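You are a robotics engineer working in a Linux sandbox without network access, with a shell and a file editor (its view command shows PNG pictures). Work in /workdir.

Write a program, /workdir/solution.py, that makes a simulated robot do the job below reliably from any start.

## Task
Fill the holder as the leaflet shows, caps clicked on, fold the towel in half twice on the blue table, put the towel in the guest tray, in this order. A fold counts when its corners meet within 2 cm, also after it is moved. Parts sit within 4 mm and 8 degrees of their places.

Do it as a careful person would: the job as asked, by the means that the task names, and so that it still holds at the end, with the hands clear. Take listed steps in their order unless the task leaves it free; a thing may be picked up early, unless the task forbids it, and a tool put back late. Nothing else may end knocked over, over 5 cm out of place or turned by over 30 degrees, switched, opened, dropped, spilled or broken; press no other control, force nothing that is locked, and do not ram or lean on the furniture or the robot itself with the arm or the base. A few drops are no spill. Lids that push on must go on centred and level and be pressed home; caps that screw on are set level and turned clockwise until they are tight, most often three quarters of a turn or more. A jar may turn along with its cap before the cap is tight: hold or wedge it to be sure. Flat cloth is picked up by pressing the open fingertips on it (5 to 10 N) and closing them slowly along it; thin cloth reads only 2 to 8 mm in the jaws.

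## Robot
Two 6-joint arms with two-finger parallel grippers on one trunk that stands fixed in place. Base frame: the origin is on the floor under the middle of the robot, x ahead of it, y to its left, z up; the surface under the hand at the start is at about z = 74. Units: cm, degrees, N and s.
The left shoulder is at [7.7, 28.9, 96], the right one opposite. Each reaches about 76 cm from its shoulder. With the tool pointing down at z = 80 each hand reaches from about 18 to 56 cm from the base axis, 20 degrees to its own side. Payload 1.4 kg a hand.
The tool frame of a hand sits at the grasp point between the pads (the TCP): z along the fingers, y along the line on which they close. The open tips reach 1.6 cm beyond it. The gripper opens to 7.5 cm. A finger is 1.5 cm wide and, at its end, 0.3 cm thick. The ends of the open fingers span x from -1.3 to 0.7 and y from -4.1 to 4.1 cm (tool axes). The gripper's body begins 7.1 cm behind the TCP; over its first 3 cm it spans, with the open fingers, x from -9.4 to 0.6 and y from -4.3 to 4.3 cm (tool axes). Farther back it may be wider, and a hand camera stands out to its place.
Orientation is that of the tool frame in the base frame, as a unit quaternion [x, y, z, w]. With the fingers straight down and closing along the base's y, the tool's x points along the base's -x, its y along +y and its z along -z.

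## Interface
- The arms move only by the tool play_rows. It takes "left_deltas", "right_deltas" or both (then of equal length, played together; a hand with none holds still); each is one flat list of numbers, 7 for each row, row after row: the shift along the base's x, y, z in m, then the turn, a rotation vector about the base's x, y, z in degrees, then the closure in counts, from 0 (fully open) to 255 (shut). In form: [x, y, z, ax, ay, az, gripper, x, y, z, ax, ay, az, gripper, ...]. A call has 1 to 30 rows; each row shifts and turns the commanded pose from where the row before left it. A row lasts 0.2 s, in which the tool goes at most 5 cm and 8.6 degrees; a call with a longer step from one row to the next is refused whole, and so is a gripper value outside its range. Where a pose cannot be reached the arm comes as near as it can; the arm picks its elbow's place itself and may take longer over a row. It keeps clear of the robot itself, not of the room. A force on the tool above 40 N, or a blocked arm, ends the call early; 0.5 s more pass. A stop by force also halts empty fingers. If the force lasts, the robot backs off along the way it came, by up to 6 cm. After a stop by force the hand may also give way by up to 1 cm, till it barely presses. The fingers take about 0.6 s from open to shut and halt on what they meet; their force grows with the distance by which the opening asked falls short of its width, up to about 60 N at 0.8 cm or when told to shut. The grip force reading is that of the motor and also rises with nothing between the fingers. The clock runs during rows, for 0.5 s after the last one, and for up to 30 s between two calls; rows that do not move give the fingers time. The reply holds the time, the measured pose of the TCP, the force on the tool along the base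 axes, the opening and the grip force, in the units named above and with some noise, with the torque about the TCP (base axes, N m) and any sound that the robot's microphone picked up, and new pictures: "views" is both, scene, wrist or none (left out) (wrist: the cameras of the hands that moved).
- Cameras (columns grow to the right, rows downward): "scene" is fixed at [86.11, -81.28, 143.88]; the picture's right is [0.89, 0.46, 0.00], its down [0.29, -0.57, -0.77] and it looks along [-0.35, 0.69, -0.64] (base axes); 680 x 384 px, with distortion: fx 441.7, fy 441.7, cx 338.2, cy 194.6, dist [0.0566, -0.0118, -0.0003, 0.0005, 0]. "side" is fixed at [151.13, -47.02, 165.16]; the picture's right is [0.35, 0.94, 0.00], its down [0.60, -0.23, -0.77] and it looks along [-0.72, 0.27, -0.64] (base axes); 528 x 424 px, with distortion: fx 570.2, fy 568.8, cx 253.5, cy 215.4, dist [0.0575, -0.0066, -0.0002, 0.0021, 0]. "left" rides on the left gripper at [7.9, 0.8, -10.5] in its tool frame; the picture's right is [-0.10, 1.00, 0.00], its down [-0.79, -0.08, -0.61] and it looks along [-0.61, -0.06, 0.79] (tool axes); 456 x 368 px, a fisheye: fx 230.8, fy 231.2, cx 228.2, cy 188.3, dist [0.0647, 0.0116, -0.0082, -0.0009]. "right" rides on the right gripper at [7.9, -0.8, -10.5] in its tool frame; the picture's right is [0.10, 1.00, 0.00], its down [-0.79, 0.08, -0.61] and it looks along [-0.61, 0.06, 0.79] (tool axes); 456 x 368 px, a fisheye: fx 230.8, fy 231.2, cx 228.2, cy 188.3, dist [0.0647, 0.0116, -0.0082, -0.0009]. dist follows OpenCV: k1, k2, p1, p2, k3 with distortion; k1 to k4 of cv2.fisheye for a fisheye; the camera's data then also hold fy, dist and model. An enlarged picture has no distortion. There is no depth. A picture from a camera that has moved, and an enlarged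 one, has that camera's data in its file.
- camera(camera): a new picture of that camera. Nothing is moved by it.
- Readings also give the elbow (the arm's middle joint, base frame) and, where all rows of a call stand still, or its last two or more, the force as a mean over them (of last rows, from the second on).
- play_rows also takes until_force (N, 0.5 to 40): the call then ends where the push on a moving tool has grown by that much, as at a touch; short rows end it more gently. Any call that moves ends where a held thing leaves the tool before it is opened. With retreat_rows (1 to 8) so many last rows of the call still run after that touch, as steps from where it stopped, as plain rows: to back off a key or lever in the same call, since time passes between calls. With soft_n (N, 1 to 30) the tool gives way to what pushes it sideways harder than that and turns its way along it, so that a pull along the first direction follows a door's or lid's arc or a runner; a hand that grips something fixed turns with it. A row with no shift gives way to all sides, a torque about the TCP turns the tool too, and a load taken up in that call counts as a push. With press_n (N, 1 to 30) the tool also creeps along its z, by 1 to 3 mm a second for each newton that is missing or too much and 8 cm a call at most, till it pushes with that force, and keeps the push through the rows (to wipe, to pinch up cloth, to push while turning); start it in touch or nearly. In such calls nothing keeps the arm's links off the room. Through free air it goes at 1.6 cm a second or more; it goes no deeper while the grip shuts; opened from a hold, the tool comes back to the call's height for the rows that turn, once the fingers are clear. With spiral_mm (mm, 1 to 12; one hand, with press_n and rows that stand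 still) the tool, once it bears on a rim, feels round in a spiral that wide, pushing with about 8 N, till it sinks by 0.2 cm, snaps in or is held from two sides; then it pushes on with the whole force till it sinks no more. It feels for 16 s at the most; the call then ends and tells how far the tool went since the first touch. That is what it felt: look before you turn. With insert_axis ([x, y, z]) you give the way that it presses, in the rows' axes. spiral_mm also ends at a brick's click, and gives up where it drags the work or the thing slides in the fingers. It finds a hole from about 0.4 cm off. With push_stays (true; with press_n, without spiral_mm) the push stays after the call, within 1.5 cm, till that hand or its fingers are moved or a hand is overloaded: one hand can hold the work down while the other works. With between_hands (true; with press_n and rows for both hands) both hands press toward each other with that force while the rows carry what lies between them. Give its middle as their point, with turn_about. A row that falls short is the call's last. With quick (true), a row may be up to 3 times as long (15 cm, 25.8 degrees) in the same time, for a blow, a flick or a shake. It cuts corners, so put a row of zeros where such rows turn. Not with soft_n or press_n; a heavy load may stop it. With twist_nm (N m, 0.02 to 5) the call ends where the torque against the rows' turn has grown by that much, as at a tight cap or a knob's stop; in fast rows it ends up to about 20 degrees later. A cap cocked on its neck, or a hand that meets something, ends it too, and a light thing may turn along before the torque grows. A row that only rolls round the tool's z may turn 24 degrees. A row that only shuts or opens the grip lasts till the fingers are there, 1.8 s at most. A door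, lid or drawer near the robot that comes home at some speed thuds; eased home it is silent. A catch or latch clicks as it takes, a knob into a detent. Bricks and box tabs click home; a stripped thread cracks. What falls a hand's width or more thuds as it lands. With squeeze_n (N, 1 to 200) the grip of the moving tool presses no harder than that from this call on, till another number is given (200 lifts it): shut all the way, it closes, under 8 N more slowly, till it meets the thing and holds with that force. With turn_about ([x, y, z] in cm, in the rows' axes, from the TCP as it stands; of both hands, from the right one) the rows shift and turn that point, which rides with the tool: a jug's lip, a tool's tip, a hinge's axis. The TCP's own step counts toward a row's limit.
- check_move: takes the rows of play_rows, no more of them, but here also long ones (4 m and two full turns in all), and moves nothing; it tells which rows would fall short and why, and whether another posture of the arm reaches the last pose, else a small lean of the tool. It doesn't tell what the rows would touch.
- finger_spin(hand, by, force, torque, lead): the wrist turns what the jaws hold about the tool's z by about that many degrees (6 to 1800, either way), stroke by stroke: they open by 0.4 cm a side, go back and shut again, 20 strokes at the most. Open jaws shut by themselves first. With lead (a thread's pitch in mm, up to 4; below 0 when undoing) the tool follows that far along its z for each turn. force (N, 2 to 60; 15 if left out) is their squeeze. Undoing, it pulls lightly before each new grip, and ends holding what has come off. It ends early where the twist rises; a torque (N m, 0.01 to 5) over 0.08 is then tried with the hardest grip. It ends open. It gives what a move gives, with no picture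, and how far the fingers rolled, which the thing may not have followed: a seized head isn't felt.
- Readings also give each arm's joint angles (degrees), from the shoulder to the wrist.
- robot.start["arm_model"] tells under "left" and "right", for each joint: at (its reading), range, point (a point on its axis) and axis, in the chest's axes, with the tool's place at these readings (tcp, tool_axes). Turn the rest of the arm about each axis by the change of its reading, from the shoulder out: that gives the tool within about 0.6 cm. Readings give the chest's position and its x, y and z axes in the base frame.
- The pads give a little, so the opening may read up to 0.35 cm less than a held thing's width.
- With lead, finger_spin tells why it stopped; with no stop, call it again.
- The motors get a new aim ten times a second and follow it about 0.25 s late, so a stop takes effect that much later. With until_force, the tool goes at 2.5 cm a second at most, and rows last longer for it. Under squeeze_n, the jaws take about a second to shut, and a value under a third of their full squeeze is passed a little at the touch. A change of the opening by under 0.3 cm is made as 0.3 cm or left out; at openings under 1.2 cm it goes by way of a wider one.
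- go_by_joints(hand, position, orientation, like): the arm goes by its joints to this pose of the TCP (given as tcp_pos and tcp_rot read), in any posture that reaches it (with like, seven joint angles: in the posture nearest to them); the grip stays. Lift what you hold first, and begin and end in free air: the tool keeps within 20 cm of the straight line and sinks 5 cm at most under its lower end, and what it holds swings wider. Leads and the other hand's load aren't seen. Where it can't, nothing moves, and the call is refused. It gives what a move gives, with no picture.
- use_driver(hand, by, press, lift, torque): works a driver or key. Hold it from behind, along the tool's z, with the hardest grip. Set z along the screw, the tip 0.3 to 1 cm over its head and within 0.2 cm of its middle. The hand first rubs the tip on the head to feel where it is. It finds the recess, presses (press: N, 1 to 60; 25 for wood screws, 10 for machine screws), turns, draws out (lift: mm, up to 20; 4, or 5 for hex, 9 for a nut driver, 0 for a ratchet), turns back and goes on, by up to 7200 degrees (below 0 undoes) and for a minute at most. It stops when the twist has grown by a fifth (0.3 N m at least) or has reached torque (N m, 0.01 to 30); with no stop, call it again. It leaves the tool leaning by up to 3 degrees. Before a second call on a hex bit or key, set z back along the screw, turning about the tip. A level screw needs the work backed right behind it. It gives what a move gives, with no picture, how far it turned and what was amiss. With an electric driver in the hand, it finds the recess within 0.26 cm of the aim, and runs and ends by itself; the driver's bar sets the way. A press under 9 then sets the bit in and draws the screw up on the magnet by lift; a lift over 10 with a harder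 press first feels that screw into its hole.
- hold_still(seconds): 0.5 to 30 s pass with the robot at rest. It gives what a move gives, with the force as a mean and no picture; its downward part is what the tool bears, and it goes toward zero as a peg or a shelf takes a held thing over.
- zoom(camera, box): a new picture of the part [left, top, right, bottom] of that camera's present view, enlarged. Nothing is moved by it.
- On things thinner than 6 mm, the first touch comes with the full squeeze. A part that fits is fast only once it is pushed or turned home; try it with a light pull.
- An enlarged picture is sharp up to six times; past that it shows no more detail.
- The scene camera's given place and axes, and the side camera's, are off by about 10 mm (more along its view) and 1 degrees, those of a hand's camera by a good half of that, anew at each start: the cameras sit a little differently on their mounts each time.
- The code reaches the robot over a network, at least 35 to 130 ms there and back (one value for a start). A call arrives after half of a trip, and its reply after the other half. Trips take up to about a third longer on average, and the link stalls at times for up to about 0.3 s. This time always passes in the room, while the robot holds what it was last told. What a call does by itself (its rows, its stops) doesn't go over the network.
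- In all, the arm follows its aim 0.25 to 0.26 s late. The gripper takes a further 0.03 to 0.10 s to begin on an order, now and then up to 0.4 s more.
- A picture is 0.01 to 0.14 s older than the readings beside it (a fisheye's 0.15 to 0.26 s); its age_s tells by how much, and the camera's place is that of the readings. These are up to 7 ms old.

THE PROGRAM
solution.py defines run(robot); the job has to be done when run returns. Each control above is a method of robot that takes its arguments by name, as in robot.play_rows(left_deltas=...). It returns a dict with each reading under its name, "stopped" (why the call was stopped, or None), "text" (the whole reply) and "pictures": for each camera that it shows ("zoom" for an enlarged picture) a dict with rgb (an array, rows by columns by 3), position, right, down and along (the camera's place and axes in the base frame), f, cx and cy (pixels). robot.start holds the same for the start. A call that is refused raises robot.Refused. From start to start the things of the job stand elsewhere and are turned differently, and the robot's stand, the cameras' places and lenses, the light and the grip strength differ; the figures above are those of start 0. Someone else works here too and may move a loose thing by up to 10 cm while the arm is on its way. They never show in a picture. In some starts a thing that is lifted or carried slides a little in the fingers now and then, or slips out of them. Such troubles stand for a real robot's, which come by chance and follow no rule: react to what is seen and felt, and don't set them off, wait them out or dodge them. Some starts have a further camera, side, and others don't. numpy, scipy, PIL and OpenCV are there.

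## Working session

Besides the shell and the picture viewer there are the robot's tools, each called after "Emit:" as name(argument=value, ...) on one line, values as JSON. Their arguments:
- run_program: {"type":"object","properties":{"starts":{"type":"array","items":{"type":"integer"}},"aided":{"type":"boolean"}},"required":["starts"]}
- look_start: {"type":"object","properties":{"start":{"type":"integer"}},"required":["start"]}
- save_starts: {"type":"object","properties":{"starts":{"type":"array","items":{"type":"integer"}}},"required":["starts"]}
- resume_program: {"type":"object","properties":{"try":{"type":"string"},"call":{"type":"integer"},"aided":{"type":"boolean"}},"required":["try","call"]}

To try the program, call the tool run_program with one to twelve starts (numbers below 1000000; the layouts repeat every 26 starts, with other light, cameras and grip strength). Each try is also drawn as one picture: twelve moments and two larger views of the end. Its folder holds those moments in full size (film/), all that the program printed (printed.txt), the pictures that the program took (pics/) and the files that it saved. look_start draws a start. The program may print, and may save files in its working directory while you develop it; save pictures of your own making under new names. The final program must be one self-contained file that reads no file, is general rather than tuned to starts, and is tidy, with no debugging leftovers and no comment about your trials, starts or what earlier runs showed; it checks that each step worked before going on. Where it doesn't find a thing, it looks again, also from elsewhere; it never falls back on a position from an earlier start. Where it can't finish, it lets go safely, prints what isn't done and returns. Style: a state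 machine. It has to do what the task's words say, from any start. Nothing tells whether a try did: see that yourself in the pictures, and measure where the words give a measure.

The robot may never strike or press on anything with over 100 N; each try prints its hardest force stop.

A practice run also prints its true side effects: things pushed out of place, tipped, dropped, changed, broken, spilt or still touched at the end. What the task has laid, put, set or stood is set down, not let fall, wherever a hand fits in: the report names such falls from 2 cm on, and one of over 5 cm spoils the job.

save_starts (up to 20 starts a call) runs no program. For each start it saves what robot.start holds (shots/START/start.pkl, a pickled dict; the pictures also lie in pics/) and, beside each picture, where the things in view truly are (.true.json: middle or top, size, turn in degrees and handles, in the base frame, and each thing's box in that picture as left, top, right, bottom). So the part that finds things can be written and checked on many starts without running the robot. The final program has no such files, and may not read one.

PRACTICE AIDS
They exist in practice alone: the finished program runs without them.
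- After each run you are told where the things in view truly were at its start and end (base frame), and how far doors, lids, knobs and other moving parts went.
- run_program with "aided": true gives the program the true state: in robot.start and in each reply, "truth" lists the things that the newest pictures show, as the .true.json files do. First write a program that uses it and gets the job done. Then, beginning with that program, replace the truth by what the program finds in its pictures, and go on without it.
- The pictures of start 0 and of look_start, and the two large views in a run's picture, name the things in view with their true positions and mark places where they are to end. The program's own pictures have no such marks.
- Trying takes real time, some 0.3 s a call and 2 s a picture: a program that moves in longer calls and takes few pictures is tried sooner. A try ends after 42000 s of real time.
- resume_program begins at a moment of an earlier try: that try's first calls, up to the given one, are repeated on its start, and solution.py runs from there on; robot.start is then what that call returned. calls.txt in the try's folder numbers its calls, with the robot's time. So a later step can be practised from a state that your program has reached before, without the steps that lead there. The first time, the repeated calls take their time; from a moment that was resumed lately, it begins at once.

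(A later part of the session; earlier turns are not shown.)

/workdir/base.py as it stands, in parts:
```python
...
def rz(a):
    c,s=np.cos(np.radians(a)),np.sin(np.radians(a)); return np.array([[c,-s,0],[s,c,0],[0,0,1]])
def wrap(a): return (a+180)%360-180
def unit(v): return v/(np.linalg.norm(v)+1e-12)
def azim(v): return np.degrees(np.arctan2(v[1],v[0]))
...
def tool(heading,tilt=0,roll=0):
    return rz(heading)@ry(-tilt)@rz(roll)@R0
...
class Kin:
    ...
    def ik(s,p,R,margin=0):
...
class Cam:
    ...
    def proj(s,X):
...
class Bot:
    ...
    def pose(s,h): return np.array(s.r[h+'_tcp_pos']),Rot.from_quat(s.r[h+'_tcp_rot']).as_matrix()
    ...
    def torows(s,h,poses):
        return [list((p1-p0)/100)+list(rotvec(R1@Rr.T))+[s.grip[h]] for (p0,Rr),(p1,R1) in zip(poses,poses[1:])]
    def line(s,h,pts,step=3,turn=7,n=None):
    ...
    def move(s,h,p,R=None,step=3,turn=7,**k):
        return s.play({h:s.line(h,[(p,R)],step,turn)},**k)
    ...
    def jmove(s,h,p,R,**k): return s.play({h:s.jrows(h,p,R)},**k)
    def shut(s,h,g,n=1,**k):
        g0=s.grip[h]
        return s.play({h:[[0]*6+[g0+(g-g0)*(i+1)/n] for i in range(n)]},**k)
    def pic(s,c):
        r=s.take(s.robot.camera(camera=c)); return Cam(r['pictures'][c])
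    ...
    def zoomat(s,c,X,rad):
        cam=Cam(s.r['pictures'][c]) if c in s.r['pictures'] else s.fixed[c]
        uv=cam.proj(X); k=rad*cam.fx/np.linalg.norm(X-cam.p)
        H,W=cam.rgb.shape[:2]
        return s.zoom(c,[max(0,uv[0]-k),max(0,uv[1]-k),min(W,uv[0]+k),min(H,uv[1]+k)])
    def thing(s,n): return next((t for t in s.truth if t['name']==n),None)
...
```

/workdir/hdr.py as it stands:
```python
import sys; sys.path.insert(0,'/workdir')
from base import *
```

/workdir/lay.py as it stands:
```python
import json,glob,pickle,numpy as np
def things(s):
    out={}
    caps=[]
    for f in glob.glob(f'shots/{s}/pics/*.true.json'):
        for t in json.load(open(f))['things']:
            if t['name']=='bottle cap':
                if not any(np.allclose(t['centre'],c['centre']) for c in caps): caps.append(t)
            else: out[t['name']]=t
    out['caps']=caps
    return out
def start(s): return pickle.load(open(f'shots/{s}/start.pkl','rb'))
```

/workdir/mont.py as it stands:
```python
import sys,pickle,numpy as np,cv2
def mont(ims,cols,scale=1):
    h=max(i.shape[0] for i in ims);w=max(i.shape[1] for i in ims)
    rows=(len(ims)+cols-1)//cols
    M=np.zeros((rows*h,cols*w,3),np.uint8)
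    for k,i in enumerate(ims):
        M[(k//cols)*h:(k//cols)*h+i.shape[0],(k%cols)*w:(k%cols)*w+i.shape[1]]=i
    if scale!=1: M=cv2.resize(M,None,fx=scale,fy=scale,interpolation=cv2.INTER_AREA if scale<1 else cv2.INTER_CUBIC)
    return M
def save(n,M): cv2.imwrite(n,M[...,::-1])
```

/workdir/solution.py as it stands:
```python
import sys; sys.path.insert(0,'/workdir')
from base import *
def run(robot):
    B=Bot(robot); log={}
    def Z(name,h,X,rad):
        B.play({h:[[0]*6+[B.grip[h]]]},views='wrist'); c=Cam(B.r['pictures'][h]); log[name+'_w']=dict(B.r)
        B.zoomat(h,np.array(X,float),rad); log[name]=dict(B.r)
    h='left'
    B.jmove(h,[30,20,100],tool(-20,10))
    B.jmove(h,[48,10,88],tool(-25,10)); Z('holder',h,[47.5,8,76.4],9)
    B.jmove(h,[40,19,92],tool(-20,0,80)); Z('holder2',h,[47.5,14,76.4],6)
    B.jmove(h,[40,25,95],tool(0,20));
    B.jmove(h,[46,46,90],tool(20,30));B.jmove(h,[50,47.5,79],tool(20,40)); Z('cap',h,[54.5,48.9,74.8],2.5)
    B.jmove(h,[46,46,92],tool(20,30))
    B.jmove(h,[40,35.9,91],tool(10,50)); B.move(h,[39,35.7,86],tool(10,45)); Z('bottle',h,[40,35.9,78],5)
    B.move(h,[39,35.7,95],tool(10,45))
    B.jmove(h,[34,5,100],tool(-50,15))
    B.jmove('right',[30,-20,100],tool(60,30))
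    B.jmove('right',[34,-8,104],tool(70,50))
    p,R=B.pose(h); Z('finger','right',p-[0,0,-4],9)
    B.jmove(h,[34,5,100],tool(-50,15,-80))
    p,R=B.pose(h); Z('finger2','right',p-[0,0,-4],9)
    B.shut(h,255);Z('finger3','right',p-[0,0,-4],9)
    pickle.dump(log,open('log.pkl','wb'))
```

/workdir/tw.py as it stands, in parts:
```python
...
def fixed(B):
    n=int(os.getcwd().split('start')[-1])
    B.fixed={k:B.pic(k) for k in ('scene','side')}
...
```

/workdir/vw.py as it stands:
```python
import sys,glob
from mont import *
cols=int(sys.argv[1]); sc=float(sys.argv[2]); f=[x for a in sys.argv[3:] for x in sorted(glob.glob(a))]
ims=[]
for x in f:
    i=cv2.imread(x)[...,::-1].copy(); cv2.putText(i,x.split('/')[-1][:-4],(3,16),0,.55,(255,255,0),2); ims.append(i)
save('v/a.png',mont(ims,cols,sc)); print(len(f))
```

View /workdir/v/a.png

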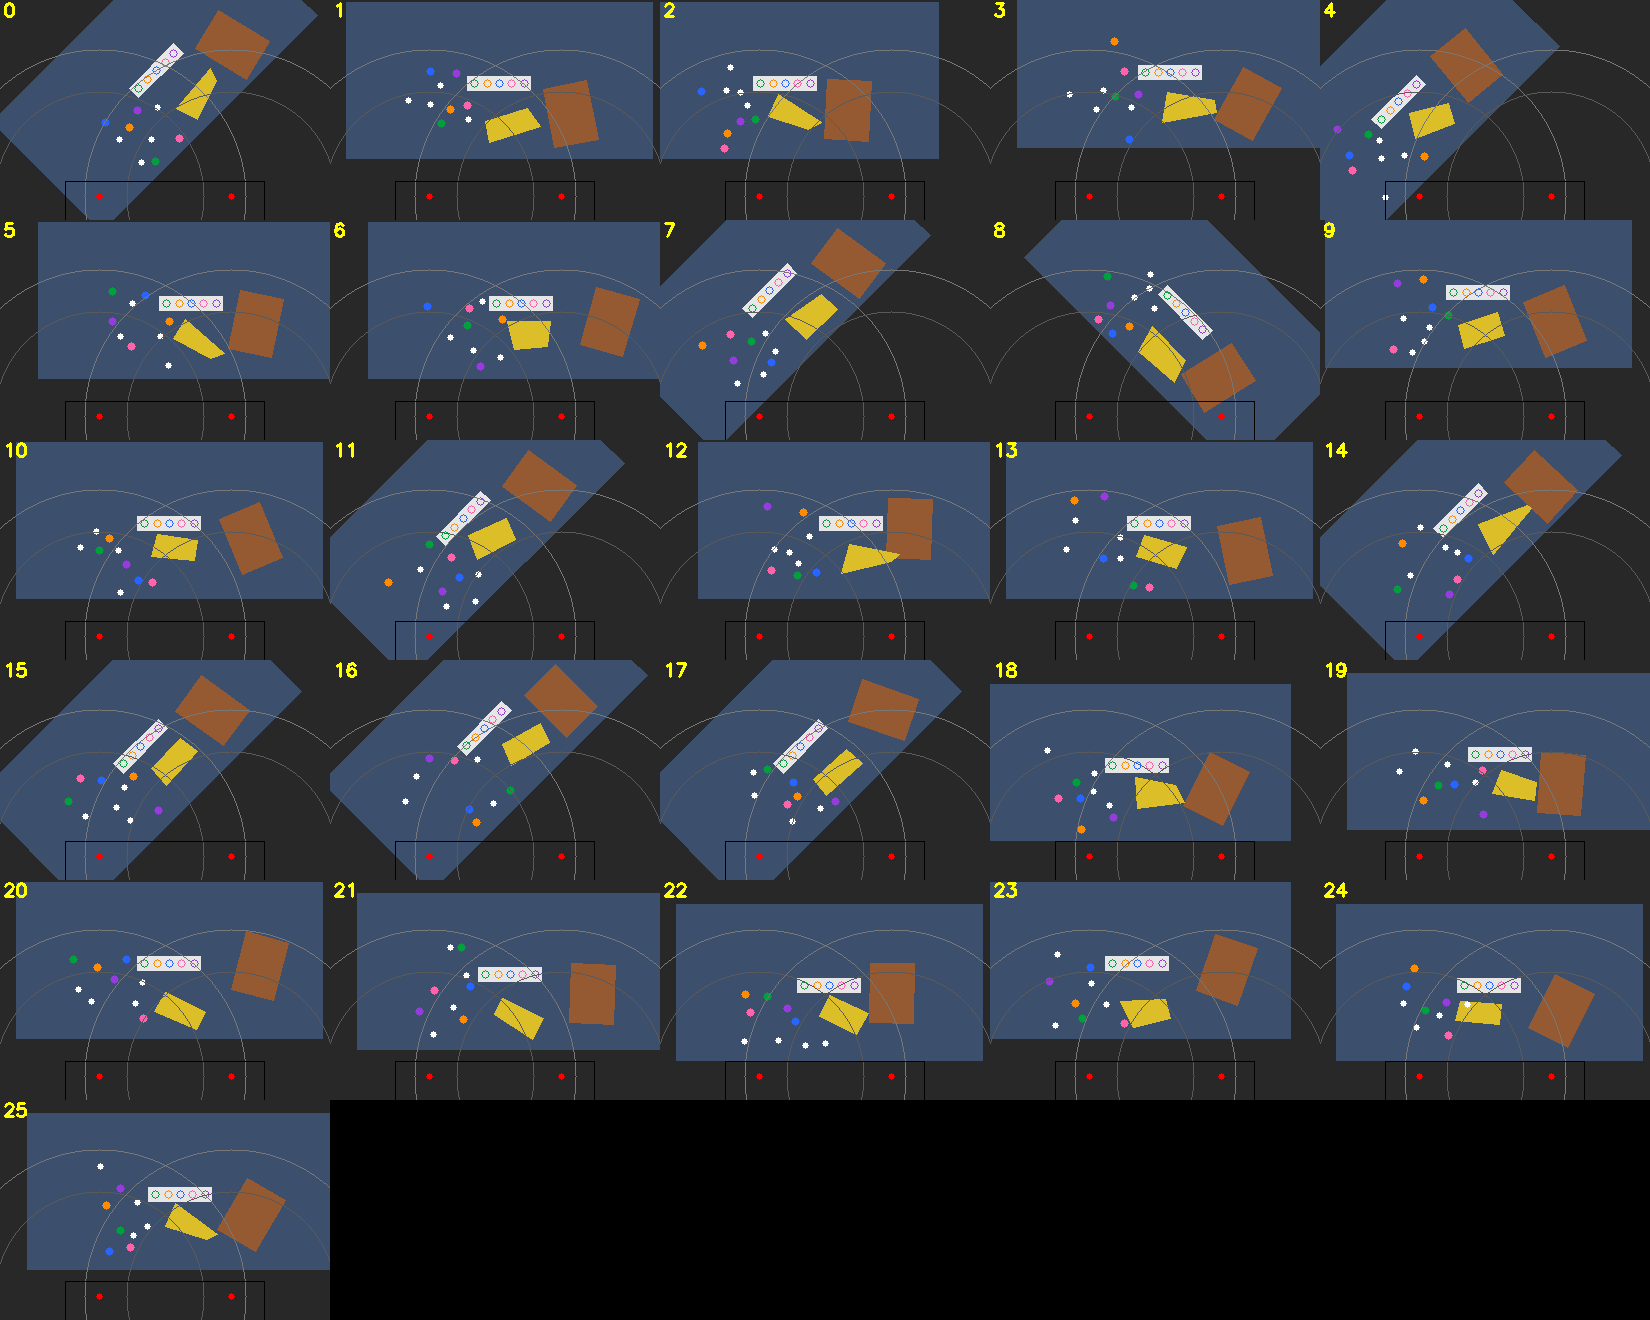

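```bash
cd /workdir; python - <<'E'
from lay import *
from base import *
for s in range(26):
    T=things(s); t=T['blue table']; R=rz(t['yaw']); o=np.array([*t['top'][:2],0])
    f=lambda p:((np.array(p)-o)@R)[:2].round(1)
    print(s,'sh',f([6,30,0]),f([6,-30,0]),'tray',f(T['tray']['top']),wrap(T['tray']['yaw']-t['yaw']),'H',f(T['bottle holder']['centre']) if 'bottle holder' in T else None, *( ['leaf',f(T['leaflet']['centre']),wrap(T['leaflet']['yaw']-t['yaw']),T['leaflet']['size']] if 'leaflet' in T else []))
E
ls runs; ls runs/010_start18/pics | head -50
```

```text
0 sh [-59.  -23.5] [-16.5 -65.9] tray [ 32.8 -17.7] 14.0 H [ 0.  -1.4]
1 sh [-32. -53.] [ 28. -53.] tray [ 32.5 -15.5] 11.0 H [-0.  -1.5]
2 sh [-12. -53.] [ 48. -53.] tray [ 28.5 -13.7] -3.0 H [-0.  -1.5]
3 sh [-37. -58.] [ 23. -58.] tray [ 35.3 -15.8] -29.0 H [-0.  -1.5]
4 sh [-24.  -38.5] [ 18.5 -81. ] tray [ 33.6 -11.7] -6.0 H [-0.  -1.6]
5 sh [-42. -53.] [ 18. -53.] tray [ 29.3 -10.9] -12.0 H [-0.  -1.5]
6 sh [-42. -53.] [ 18. -53.] tray [40.2 -9.9] -16.0 H [-0.  -1.5]
7 sh [-43.9 -38.5] [ -1.5 -81. ] tray [ 34.2 -18. ] 9.0 H [ 0.1 -1.5] leaf [-9.3 16.6] 0.0 [42.0, 19.3, 26.5]
8 sh [  2.5 -66. ] [ 44.9 -23.5] tray [ 31.5 -11.9] -13.0 H [-0.1 -1.5]
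9 sh [-27. -58.] [ 33. -58.] tray [ 34.7 -14.7] 22.0 H [-0.  -1.5]
10 sh [-32. -53.] [ 28. -53.] tray [37.1 -8.3] 23.0 H [-0.  -1.5] leaf [-3.8 14.8] 6.0 [42.0, 19.3, 26.5]
11 sh [-48.9 -28.6] [ -6.5 -71. ] tray [ 34.9 -15.6] 9.0 H [ 0.1 -1.5]
12 sh [-42. -53.] [ 18. -53.] tray [26.5 -3.9] -2.0 H [-0.  -1.5]
13 sh [-32. -53.] [ 28. -53.] tray [ 38.8 -14.1] 12.0 H [-0.  -1.5]
14 sh [-54.  -28.5] [-11.5 -70.9] tray [ 33.5 -19.5] 2.0 H [-0.  -1.4]
15 sh [-49.  -23.5] [ -6.6 -66. ] tray [ 34.4 -13. ] 9.0 H [-0.1 -1.5] leaf [ 4.8 18. ] -7.0 [42.0, 19.3, 26.5]
16 sh [-59.  -23.5] [-16.5 -65.9] tray [ 33.5 -15.8] 0.0 H None
17 sh [-49.  -23.5] [ -6.6 -66. ] tray [ 38.1 -16.5] 26.0 H [-0.1 -1.5] leaf [-9.3 20.4] -6.0 [42.0, 19.3, 26.5]
18 sh [-22. -43.] [ 38. -43.] tray [ 35.9 -12.3] -27.0 H [-0.  -1.5]
19 sh [-37. -48.] [ 23. -48.] tray [ 27.6 -14.9] -4.0 H [-0.  -1.5] leaf [ 1.8 19.7] -4.0 [42.0, 19.3, 26.5]
20 sh [-32. -53.] [ 28. -53.] tray [41.2 -2.7] -15.0 H [-0.  -1.5]
21 sh [-37. -48.] [ 23. -48.] tray [ 37.2 -10.4] -2.0 H [-0.  -1.5]
22 sh [-32. -43.] [ 28. -43.] tray [28.3 -5. ] -1.0 H [-0.  -1.5] leaf [-7.8 15.8] -3.0 [42.0, 19.3, 26.5]
23 sh [-22. -53.] [ 38. -53.] tray [40.6 -4.4] -19.0 H [-0.  -1.5]
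24 sh [-32. -43.] [ 28. -43.] tray [ 32.6 -13.2] -27.0 H [-0.  -1.5] leaf [10.7 21.6] 4.0 [42.0, 19.3, 26.5]
25 sh [-37. -48.] [ 23. -48.] tray [ 32.3 -10.8] -31.0 H [-0.  -1.5]
003_start0
004_start0
005_start9
006_start9
007_start9
008_start9
009_start0
009_start1
009_start18
009_start6
010_start18
000_left.json
000_left.png
000_right.json
000_right.png
000_scene.json
000_scene.png
000_side.json
000_side.png
003_left.json
003_left.png
005_zoom.json
005_zoom.png
007_left.json
007_left.png
008_zoom.json
008_zoom.png
013_left.json
013_left.png
014_zoom.json
014_zoom.png
019_left.json
019_left.png
020_zoom.json
020_zoom.png
026_right.json
026_right.png
027_zoom.json
027_zoom.png
030_right.json
030_right.png
031_zoom.json
031_zoom.png
033_right.json
033_right.png
034_zoom.json
034_zoom.png
```

```bash
cd /workdir
python vw.py 4 0.9 'runs/010_start18/pics/0[0-3][0-9]_zoom.png' 'runs/010_start18/pics/0[12][39]_left.png'; ls runs/008_start9 runs/007_start9 runs/006_start9 runs/006_start9/film
```

```text
9
runs/006_start9:
calls.txt
film
film.png
o0.png
o1.png
o2.png
o3.png
pics
printed.txt
solution.py

runs/006_start9/film:
00_0s.png
01_0s.png
02_7s.png
03_7s.png
04_13s.png
05_13s.png
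06_18s.png
07_18s.png
08_20s.png
09_20s.png
10_23s.png
11_23s.png

runs/007_start9:
calls.txt
film
film.png
o00sc.png
o00si.png
o01sc.png
o01si.png
o02sc.png
o02si.png
pics
printed.txt
solution.py

runs/008_start9:
calls.txt
film
film.png
o00sc.png
o00si.png
o01si.png
o02sc.png
o02si.png
pics
printed.txt
solution.py
```

View /workdir/v/a.png

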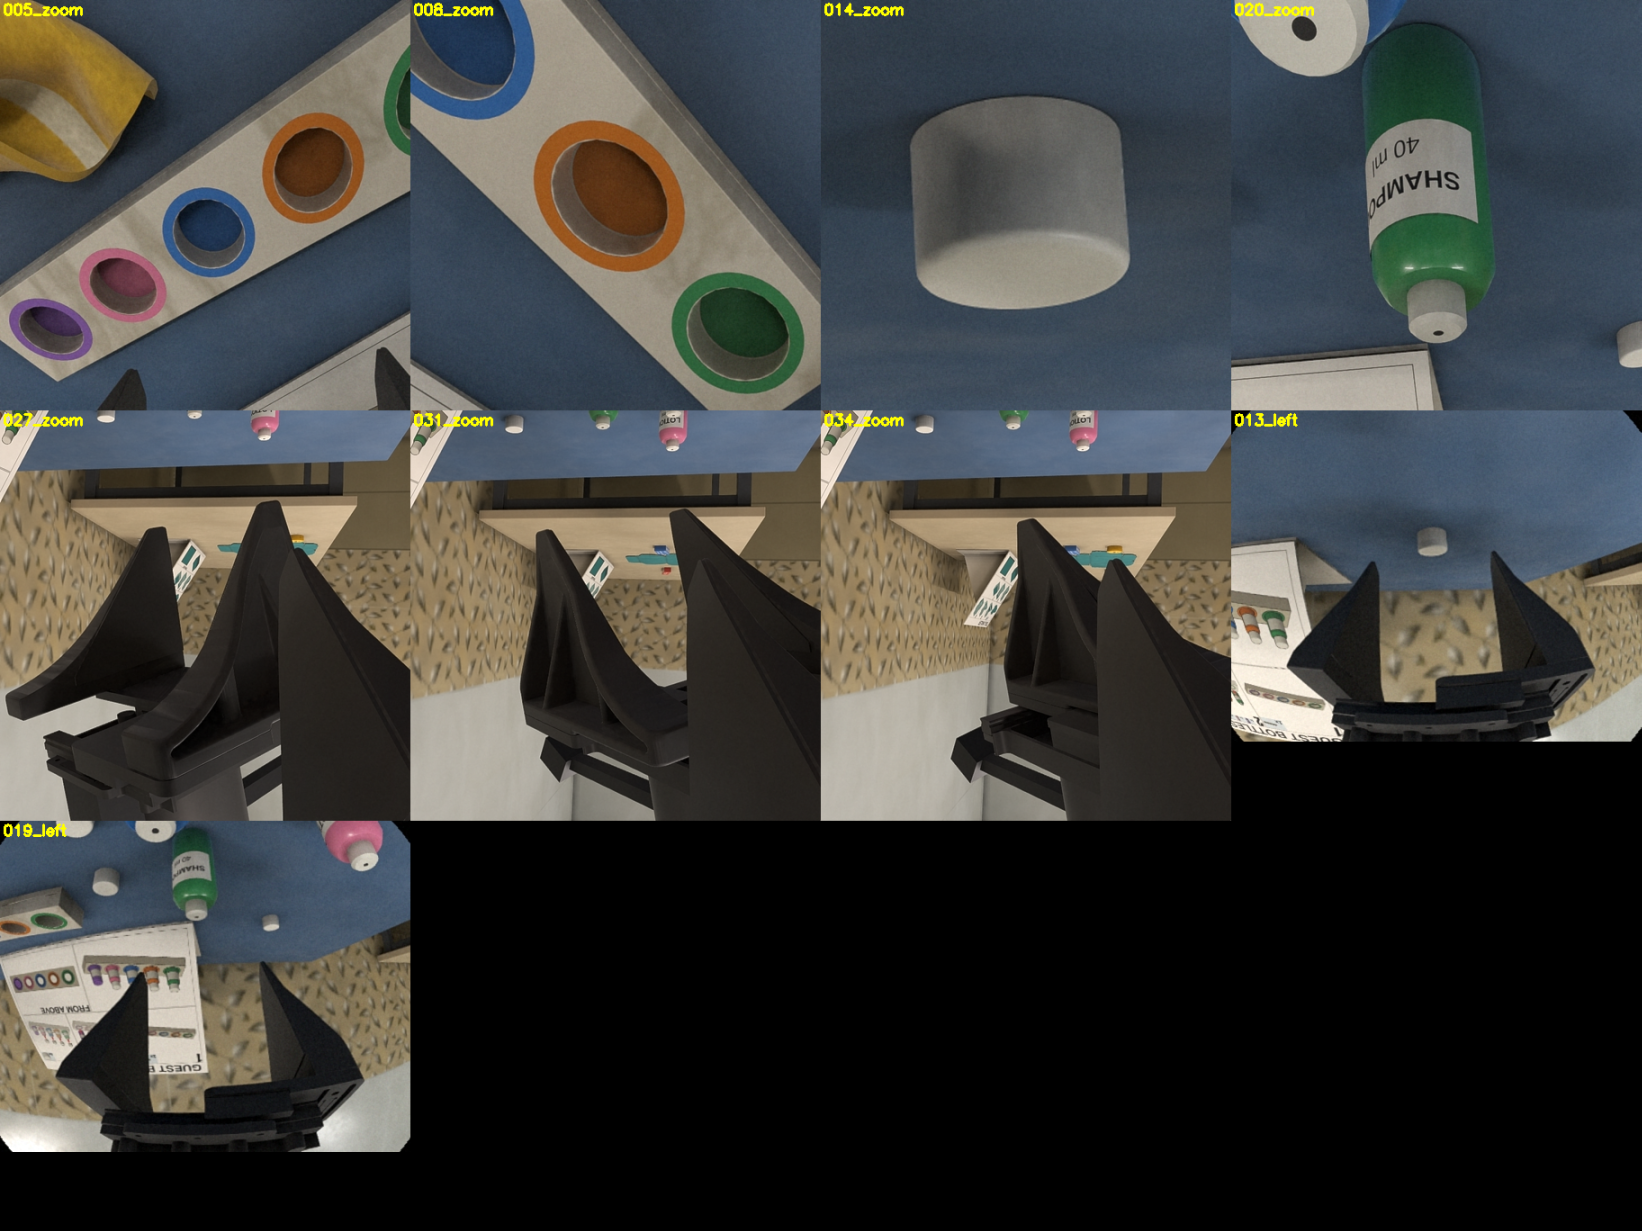

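```bash
cd /workdir; cat hdr.py - > solution.py <<'E'
def run(robot):
    B=Bot(robot); B.fixed={k:Cam(robot.start['pictures'][k]) for k in('scene','side')}
    h='right'; K=B.kin[h]; out=[]
    B.jmove('left',[35,45,100],tool(30,20))
    for name,ax,g in(('y',1,0),('x',0,0),('xs',0,255),('z',2,0)):
        best=None
        for c in('scene','side'):
          for p in([48,-25,100],[45,-35,100],[55,-35,102],[50,-20,104]):
            p=np.array(p,float); d=unit(B.fixed[c].p-p)
            for hd in range(-120,121,6):
              for t in range(0,131,5):
                for r in range(-180,180,10):
                    R=tool(hd,t,r); s=abs(R[:,ax]@d) if ax<2 else R[:,2]@d
                    if s>.97 and(best is None or s>best[0]) and (p+R@[9,0,-11])[2]>90 and (p+R@[0,0,-25])[2]>92 and K.ik(p,R,4) is not None: best=(s,c,p,R)
        if best is None: continue
        s,c,p,R=best; print(name,s,c,p)
        B.jmove(h,p,R); B.shut(h,g); B.move(h,p,R)
        p,R=B.pose(h); z=B.zoomat(c,p+R@[0,0,-11],17); out.append((name,p,R,z.__dict__))
    pickle.dump(out,open('hand.pkl','wb'))
E
```

```text
(no output)
```

Emit:
run_program(starts=[9], aided=true)

```text
start 9: the program ran to its end; ended at 27 s after 13 calls; force stops 0; side effects: none; picture: runs/011_start9/film.png
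truly, at the start (base frame, cm): mini shampoo bottle middle [52.2, 16.8, 77.6], turned 161.0 degrees; mini hair oil bottle middle [68.2, 28.1, 77.6], turned -171.0 degrees; mini body wash bottle middle [55.9, 23.9, 77.6], turned -159.0 degrees; mini lotion bottle middle [36.8, 41.5, 77.6], turned -45.0 degrees; talc shaker middle [66.5, 39.8, 77.3], turned 69.0 degrees; bottle cap middle [40.2, 27.5, 74.8], turned 140.0 degrees; bottle cap middle [46.8, 25.1, 74.8], turned 162.0 degrees; bottle cap middle [35.2, 32.8, 74.8], turned -22.0 degrees; bottle cap middle [50.5, 37.2, 74.8], turned -179.0 degrees; towel middle [44.9, -0.2, 76.2], its own corners [[40.5, 7.6, 74.3], [42.4, -5.3, 74.3], [42.3, -8.3, 78.3], [47.5, 12.1, 74.4]], 23% lying open; blue table top [64.0, 3.0, 74.0], turned -90.0 degrees; tray top [49.3, -31.7, 74.5], turned -68.0 degrees; guest tray middle [49.3, -31.7, 75.4], turned -68.0 degrees; bottle holder middle [62.5, 3.0, 75.2], turned -90.0 degrees
truly, at the end (base frame, cm): mini shampoo bottle middle [52.2, 16.8, 77.6], turned 161.0 degrees; mini hair oil bottle middle [68.2, 28.1, 77.6], turned -171.0 degrees; mini body wash bottle middle [55.9, 23.9, 77.6], turned -159.0 degrees; mini lotion bottle middle [36.8, 41.5, 77.6], turned -45.0 degrees; talc shaker middle [66.5, 39.8, 77.3], turned 69.0 degrees; bottle cap middle [40.2, 27.5, 74.8], turned 140.0 degrees; bottle cap middle [46.8, 25.1, 74.8], turned 162.0 degrees; bottle cap middle [35.2, 32.8, 74.8], turned -22.0 degrees; bottle cap middle [50.5, 37.2, 74.8], turned -179.0 degrees; towel middle [44.9, -0.2, 76.2], its own corners [[40.5, 7.6, 74.3], [42.4, -5.3, 74.3], [42.3, -8.3, 78.3], [47.5, 12.1, 74.4]], 23% lying open; blue table top [64.0, 3.0, 74.0], turned -90.0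 degrees; tray top [49.3, -31.7, 74.5], turned -68.0 degrees; guest tray middle [49.3, -31.7, 75.4], turned -68.0 degrees; leaflet middle [79.6, -7.7, 87.3], turned -95.0 degrees
y 0.999992299440453 side [ 55. -35. 102.]
x 0.999992299440453 side [ 55. -35. 102.]
xs 0.999992299440453 side [ 55. -35. 102.]
```

```bash
cd /workdir; python - <<'E'
from base import *
from mont import *
ims=[]
for name,p,R,d in pickle.load(open('runs/011_start9/hand.pkl','rb')):
    c=Cam.__new__(Cam); c.__dict__=d; k=18
    a,z=np.meshgrid(np.arange(-15,15,1/k),np.arange(-28,6,1/k))
    L=np.stack([a,0*a,z],-1) if name=='y' else np.stack([0*a,a,z],-1)
    uv=c.proj(p+L@R.T).astype(np.float32); im=cv2.remap(c.rgb,uv,None,cv2.INTER_CUBIC); im=(255*(im/255)**.5).astype(np.uint8)
    for x in range(-15,15,5): cv2.line(im,((x+15)*k,0),((x+15)*k,999),(255,0,0) if x==0 else (255,255,0),1); cv2.putText(im,str(x),((x+15)*k+2,12),0,.45,(255,255,0))
    for x in range(-25,6,5): cv2.line(im,(0,(x+28)*k),(999,(x+28)*k),(255,0,0) if x==0 else (255,255,0),1); cv2.putText(im,str(x),(2,(x+28)*k-2),0,.45,(255,255,0))
    ims.append(im)
save('v/a.png',mont(ims,3))
E
```

```text
(no output)
```

View /workdir/v/a.png

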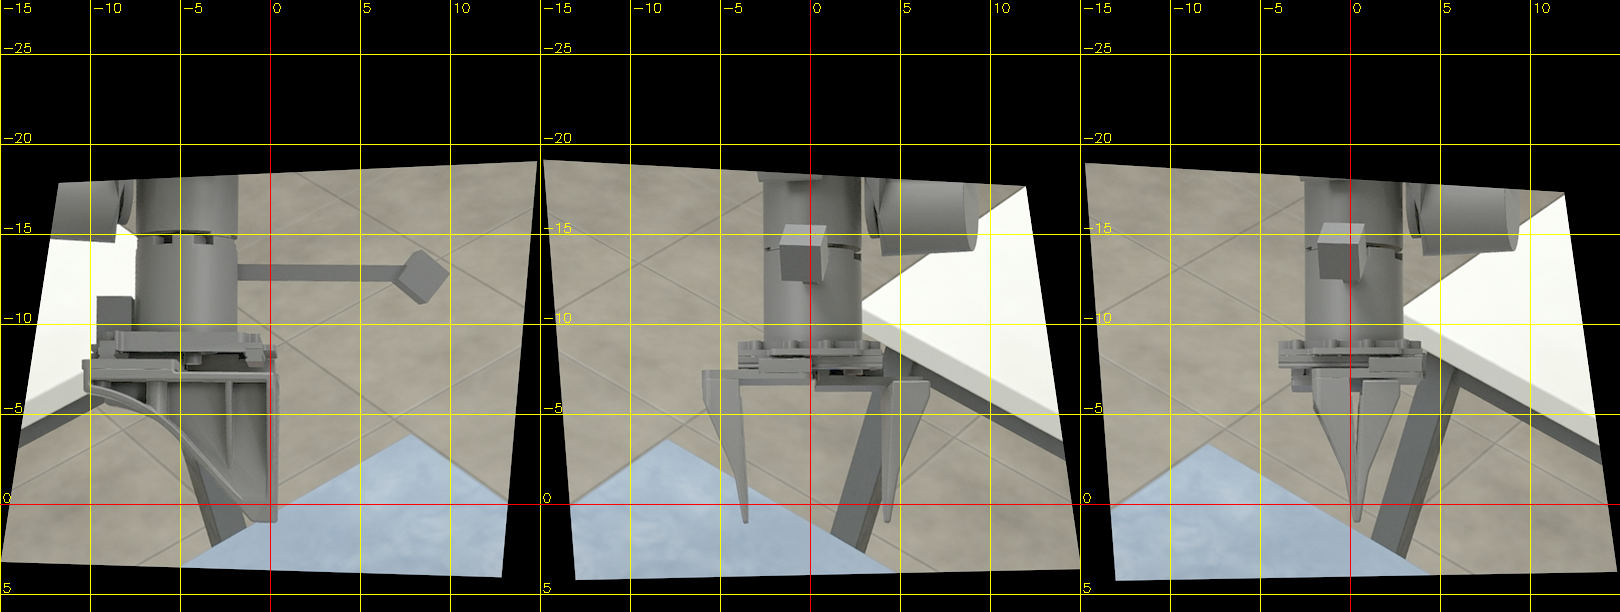

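```bash
cd /workdir; df -h . | tail -1
python - <<'E'
from base import *
from lay import *
from mont import *
ims=[]
for s in(4,18):
  for c in('scene','side'):
    v=Cam(start(s)['pictures'][c]); im=(255*(v.rgb/255)**.55).astype(np.uint8); im=cv2.resize(im,None,fx=1.3,fy=1.3)
    b=np.array([[x,y,z] for x in(-7,13) for y in(-45,45) for z in(84,90)]); uv=(v.proj(b)*1.3).astype(int)
    for i in range(8):
        for j in range(i):
            if (b[i]!=b[j]).sum()==1: cv2.line(im,tuple(uv[i]),tuple(uv[j]),(255,0,0),1)
    ims.append(im)
save('v/a.png',mont(ims,2))
E
```

```text
/dev/vda        252G  1.7G   80G   3% /
```

View /workdir/v/a.png

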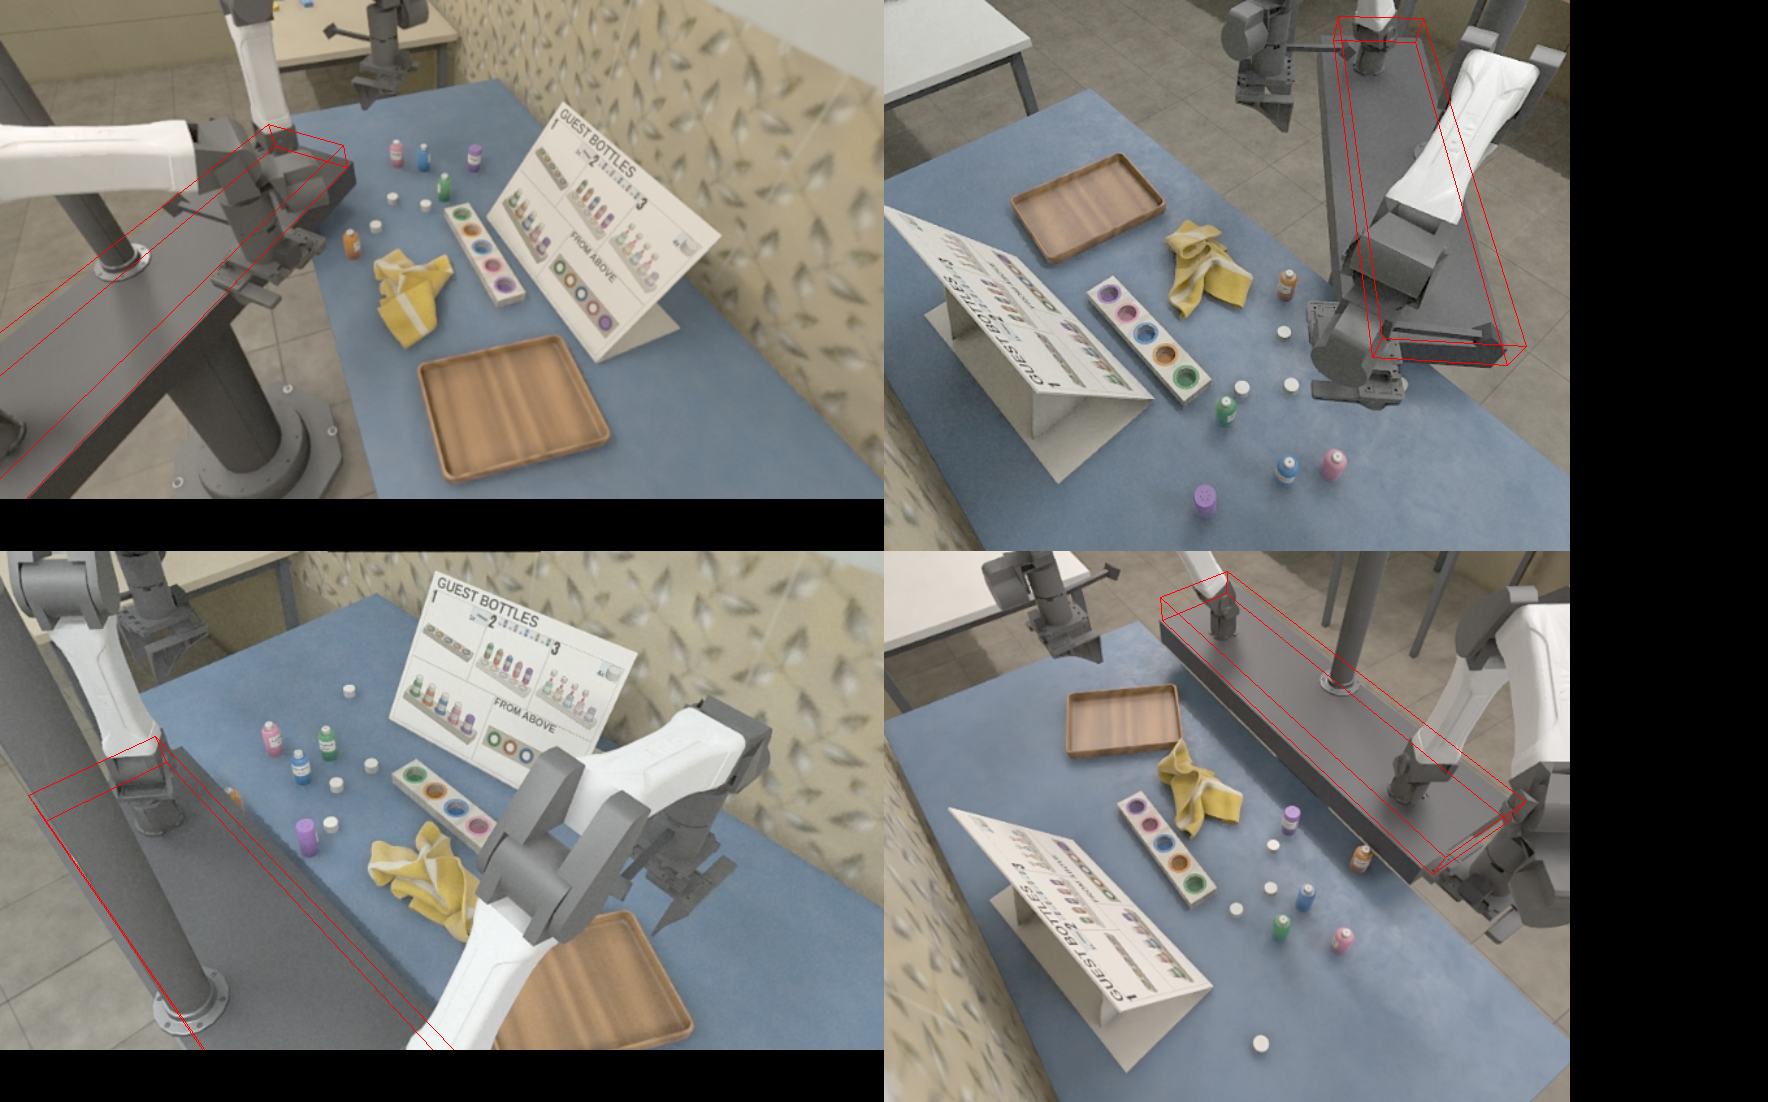

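```bash
cd /workdir; cat hdr.py - > solution.py <<'E'
def run(robot):
    B=Bot(robot); h='left'; K=B.kin[h]
    B.jmove('right',[25,-50,102],tool(-50,15))
    def probe(name,p0,R,p1,n=28):
        p,Ra=B.pose(h); p0=np.array(p0,float); p1=np.array(p1,float)
        poses=[(p,Ra),(np.array([*p0[:2],max(p0[2],98)]),R),(p0,R)]+[(p0+(p1-p0)*(i+1)/n,R) for i in range(n)]
        r=robot.check_move(left_deltas=[float(x) for row in B.torows(h,poses) for x in row])
        bad=[i+1 for i,(p,R) in enumerate(poses[1:]) if K.ik(p,R) is None]
        print(name,p0,p1,'my ik fails from row',bad[:1]); print('   ',{k:str(v)[:420] for k,v in r.items() if k not in('text','pictures','truth')})
    for g in(0,150):
        B.shut(h,g)
        probe('cam to beam',[34,0,78],tool(0),[20,0,78])
        probe('side',[30,0,78],tool(-90),[16,0,78])
    probe('cam high',[34,0,83],tool(0),[20,0,83])
    probe('cam down',[20,0,92],tool(0),[20,0,78])
    probe('tip down',[12,0,99],tool(-90),[12,0,85])
    probe('end',[6,58,78],tool(0),[6,44,78])
    probe('near',[30,34,78],tool(90,-10),[16,34,78])
    probe('near',[30,34,78],tool(0,-30),[16,34,78])
    probe('near',[30,34,78],tool(0,-45),[16,34,78])
    B.shut(h,0); out=[]
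    for name in('mini lotion bottle','talc shaker'):
        t=B.thing(name); c=np.array(t['centre']); hd=azim(c-K.base)+(25 if 'talc' in name else -15)
        if 'talc' in name: B.move(h,B.pose(h)[0]+[0,0,10])
        R=tool(hd,50); p=c+[0,0,6]+rz(hd)@[-2,0,0]
        if 'lotion' in name: p=c+[0,0,7]+rz(hd)@[5,0,0]
        B.jmove(h,p+[0,0,8],R); B.move(h,p,R); B.pic(h); z=B.zoomat(h,c,5.5); out.append((name,c,z.__dict__))
    pickle.dump(out,open('prof.pkl','wb'))
E
```

```text
(no output)
```

Emit:
run_program(starts=[9], aided=true)

```text
start 9: the program ran to its end; ended at 14 s after 24 calls; force stops 0; side effects: none; picture: runs/012_start9/film.png
truly, at the start (base frame, cm): mini shampoo bottle middle [52.2, 16.8, 77.6], turned 161.0 degrees; mini hair oil bottle middle [68.2, 28.1, 77.6], turned -171.0 degrees; mini body wash bottle middle [55.9, 23.9, 77.6], turned -159.0 degrees; mini lotion bottle middle [36.8, 41.5, 77.6], turned -45.0 degrees; talc shaker middle [66.5, 39.8, 77.3], turned 69.0 degrees; bottle cap middle [40.2, 27.5, 74.8], turned 140.0 degrees; bottle cap middle [46.8, 25.1, 74.8], turned 162.0 degrees; bottle cap middle [35.2, 32.8, 74.8], turned -22.0 degrees; bottle cap middle [50.5, 37.2, 74.8], turned -179.0 degrees; towel middle [44.9, -0.2, 76.2], its own corners [[40.5, 7.6, 74.3], [42.4, -5.3, 74.3], [42.3, -8.3, 78.3], [47.5, 12.1, 74.4]], 23% lying open; blue table top [64.0, 3.0, 74.0], turned -90.0 degrees; tray top [49.3, -31.7, 74.5], turned -68.0 degrees; guest tray middle [49.3, -31.7, 75.4], turned -68.0 degrees; bottle holder middle [62.5, 3.0, 75.2], turned -90.0 degrees
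truly, at the end (base frame, cm): mini shampoo bottle middle [52.2, 16.8, 77.6], turned 161.0 degrees; mini hair oil bottle middle [68.2, 28.1, 77.6], turned -171.0 degrees; mini body wash bottle middle [55.9, 23.9, 77.6], turned -159.0 degrees; mini lotion bottle middle [36.8, 41.5, 77.6], turned -45.0 degrees; talc shaker middle [66.5, 39.8, 77.3], turned 69.0 degrees; bottle cap middle [40.2, 27.5, 74.8], turned 140.0 degrees; bottle cap middle [46.8, 25.1, 74.8], turned 162.0 degrees; bottle cap middle [35.2, 32.8, 74.8], turned -22.0 degrees; bottle cap middle [50.5, 37.2, 74.8], turned -179.0 degrees; towel middle [44.9, -0.2, 76.2], its own corners [[40.5, 7.6, 74.3], [42.4, -5.3, 74.3], [42.3, -8.3, 78.3], [47.5, 12.1, 74.4]], 23% lying open; blue table top [64.0, 3.0, 74.0], turned -90.0 degrees; tray top [49.3, -31.7, 74.5], turned -68.0 degrees; bottle holder middle [62.5, 3.0, 75.2], turned -90.0 degrees; guest tray middle [49.3, -31.7, 75.4], turned -68.0 degrees
25, 26, 27, 28, 29, 30 (row 18: the arm would meet the robot's body; short by 0.8 cm and 0.0 degrees; no clear posture reaches the last pose from here)"}
cam to beam [34.  0. 78.] [20.  0. 78.] my ik fails from row [1]
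    {'stopped': 'None', 'left hand would fall short': 'row 1 (row 1: joint 4 at its end (1 is at the shoulder); short by 1.3 cm and 0.0 degrees; another posture of the arm reaches the last pose)'}
side [30.  0. 78.] [16.  0. 78.] my ik fails from row []
    {'stopped': 'None', 'left hand would fall short': "row 22, 23, 24, 25, 26, 27, 28, 29, 30 (row 22: the arm would meet the robot's body; short by 0.7 cm and 0.0 degrees; no clear posture reaches the last pose from here)"}
cam high [34.  0. 83.] [20.  0. 83.] my ik fails from row [1]
    {'stopped': 'None', 'left hand would fall short': 'row 1 (row 1: joint 4 at its end (1 is at the shoulder); short by 1.3 cm and 0.0 degrees; another posture of the arm reaches the last pose)'}
cam down [20.  0. 92.] [20.  0. 78.] my ik fails from row []
    {'stopped': 'None', 'every row is in reach': ''}
tip down [12.  0. 99.] [12.  0. 85.] my ik fails from row []
    {'stopped': 'None', 'left hand would fall short': "row 26, 27, 28, 29, 30 (row 26: the arm would meet the robot's body; short by 0.6 cm and 0.0 degrees; no clear posture reaches the last pose from here)"}
end [ 6. 58. 78.] [ 6. 44. 78.] my ik fails from row []
    {'stopped': 'None', 'left hand would fall short': "row 23, 24, 25, 26, 27, 28, 29, 30 (row 23: the arm would meet the robot's body; short by 0.3 cm and 0.0 degrees; no clear posture reaches the last pose from here)"}
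near [30. 34. 78.] [16. 34. 78.] my ik fails from row []
    {'stopped': 'None', 'left hand would fall short': "row 22, 23, 24, 25, 26, 27, 28, 29, 30 (row 22: the arm would meet the robot's body; short by 0.7 cm and 0.0 degrees; no clear posture reaches the last pose from here)"}
near [30. 34. 78.] [16. 34. 78.] my ik fails from row [1]
    {'stopped': 'None', 'left hand would fall short': 'row 1, 2, 30 (row 1: joint 4 at its end (1 is at the shoulder); short by 6.7 cm and 12.0 degrees; no clear posture reaches the last pose from here; it does with the tool turned by [0.0, 15.0, 0.0] degrees about the base axes)'}
near [30. 34. 78.] [16. 34. 78.] my ik fails from row [1]
    {'stopped': 'None', 'left hand would fall short': 'row 1, 2 (row 1: joint 4 at its end (1 is at the shoulder); short by 9.7 cm and 24.0 degrees; another posture of the arm reaches the last pose)'}
```

```bash
cd /workdir; head -5 runs/012_start9/printed.txt; python - <<'E'
from base import *
from mont import *
ims=[]
for name,c,d in pickle.load(open('runs/012_start9/prof.pkl','rb')):
    ims.append(d['rgb'][::-1,::-1]); print(d['p'],c,d['fx'])
save('v/a.png',mont(ims,2,1.6))
E
```

```text
cam to beam [34.  0. 78.] [20.  0. 78.] my ik fails from row [1]
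    {'stopped': 'None', 'left hand would fall short': 'row 1 (row 1: joint 4 at its end (1 is at the shoulder); short by 1.3 cm and 0.0 degrees; another posture of the arm reaches the last pose)'}
side [30.  0. 78.] [16.  0. 78.] my ik fails from row []
    {'stopped': 'None', 'left hand would fall short': "row 18, 19, 20, 21, 22, 23, 24, 25, 26, 27, 28, 29, 30 (row 18: the arm would meet the robot's body; short by 0.8 cm and 0.0 degrees; no clear posture reaches the last pose from here)"}
cam to beam [34.  0. 78.] [20.  0. 78.] my ik fails from row [1]
[28.74 41.56 85.79] [36.8 41.5 77.6] 356.9
[53.76 32.06 84.38] [66.5 39.8 77.3] 544.4
```

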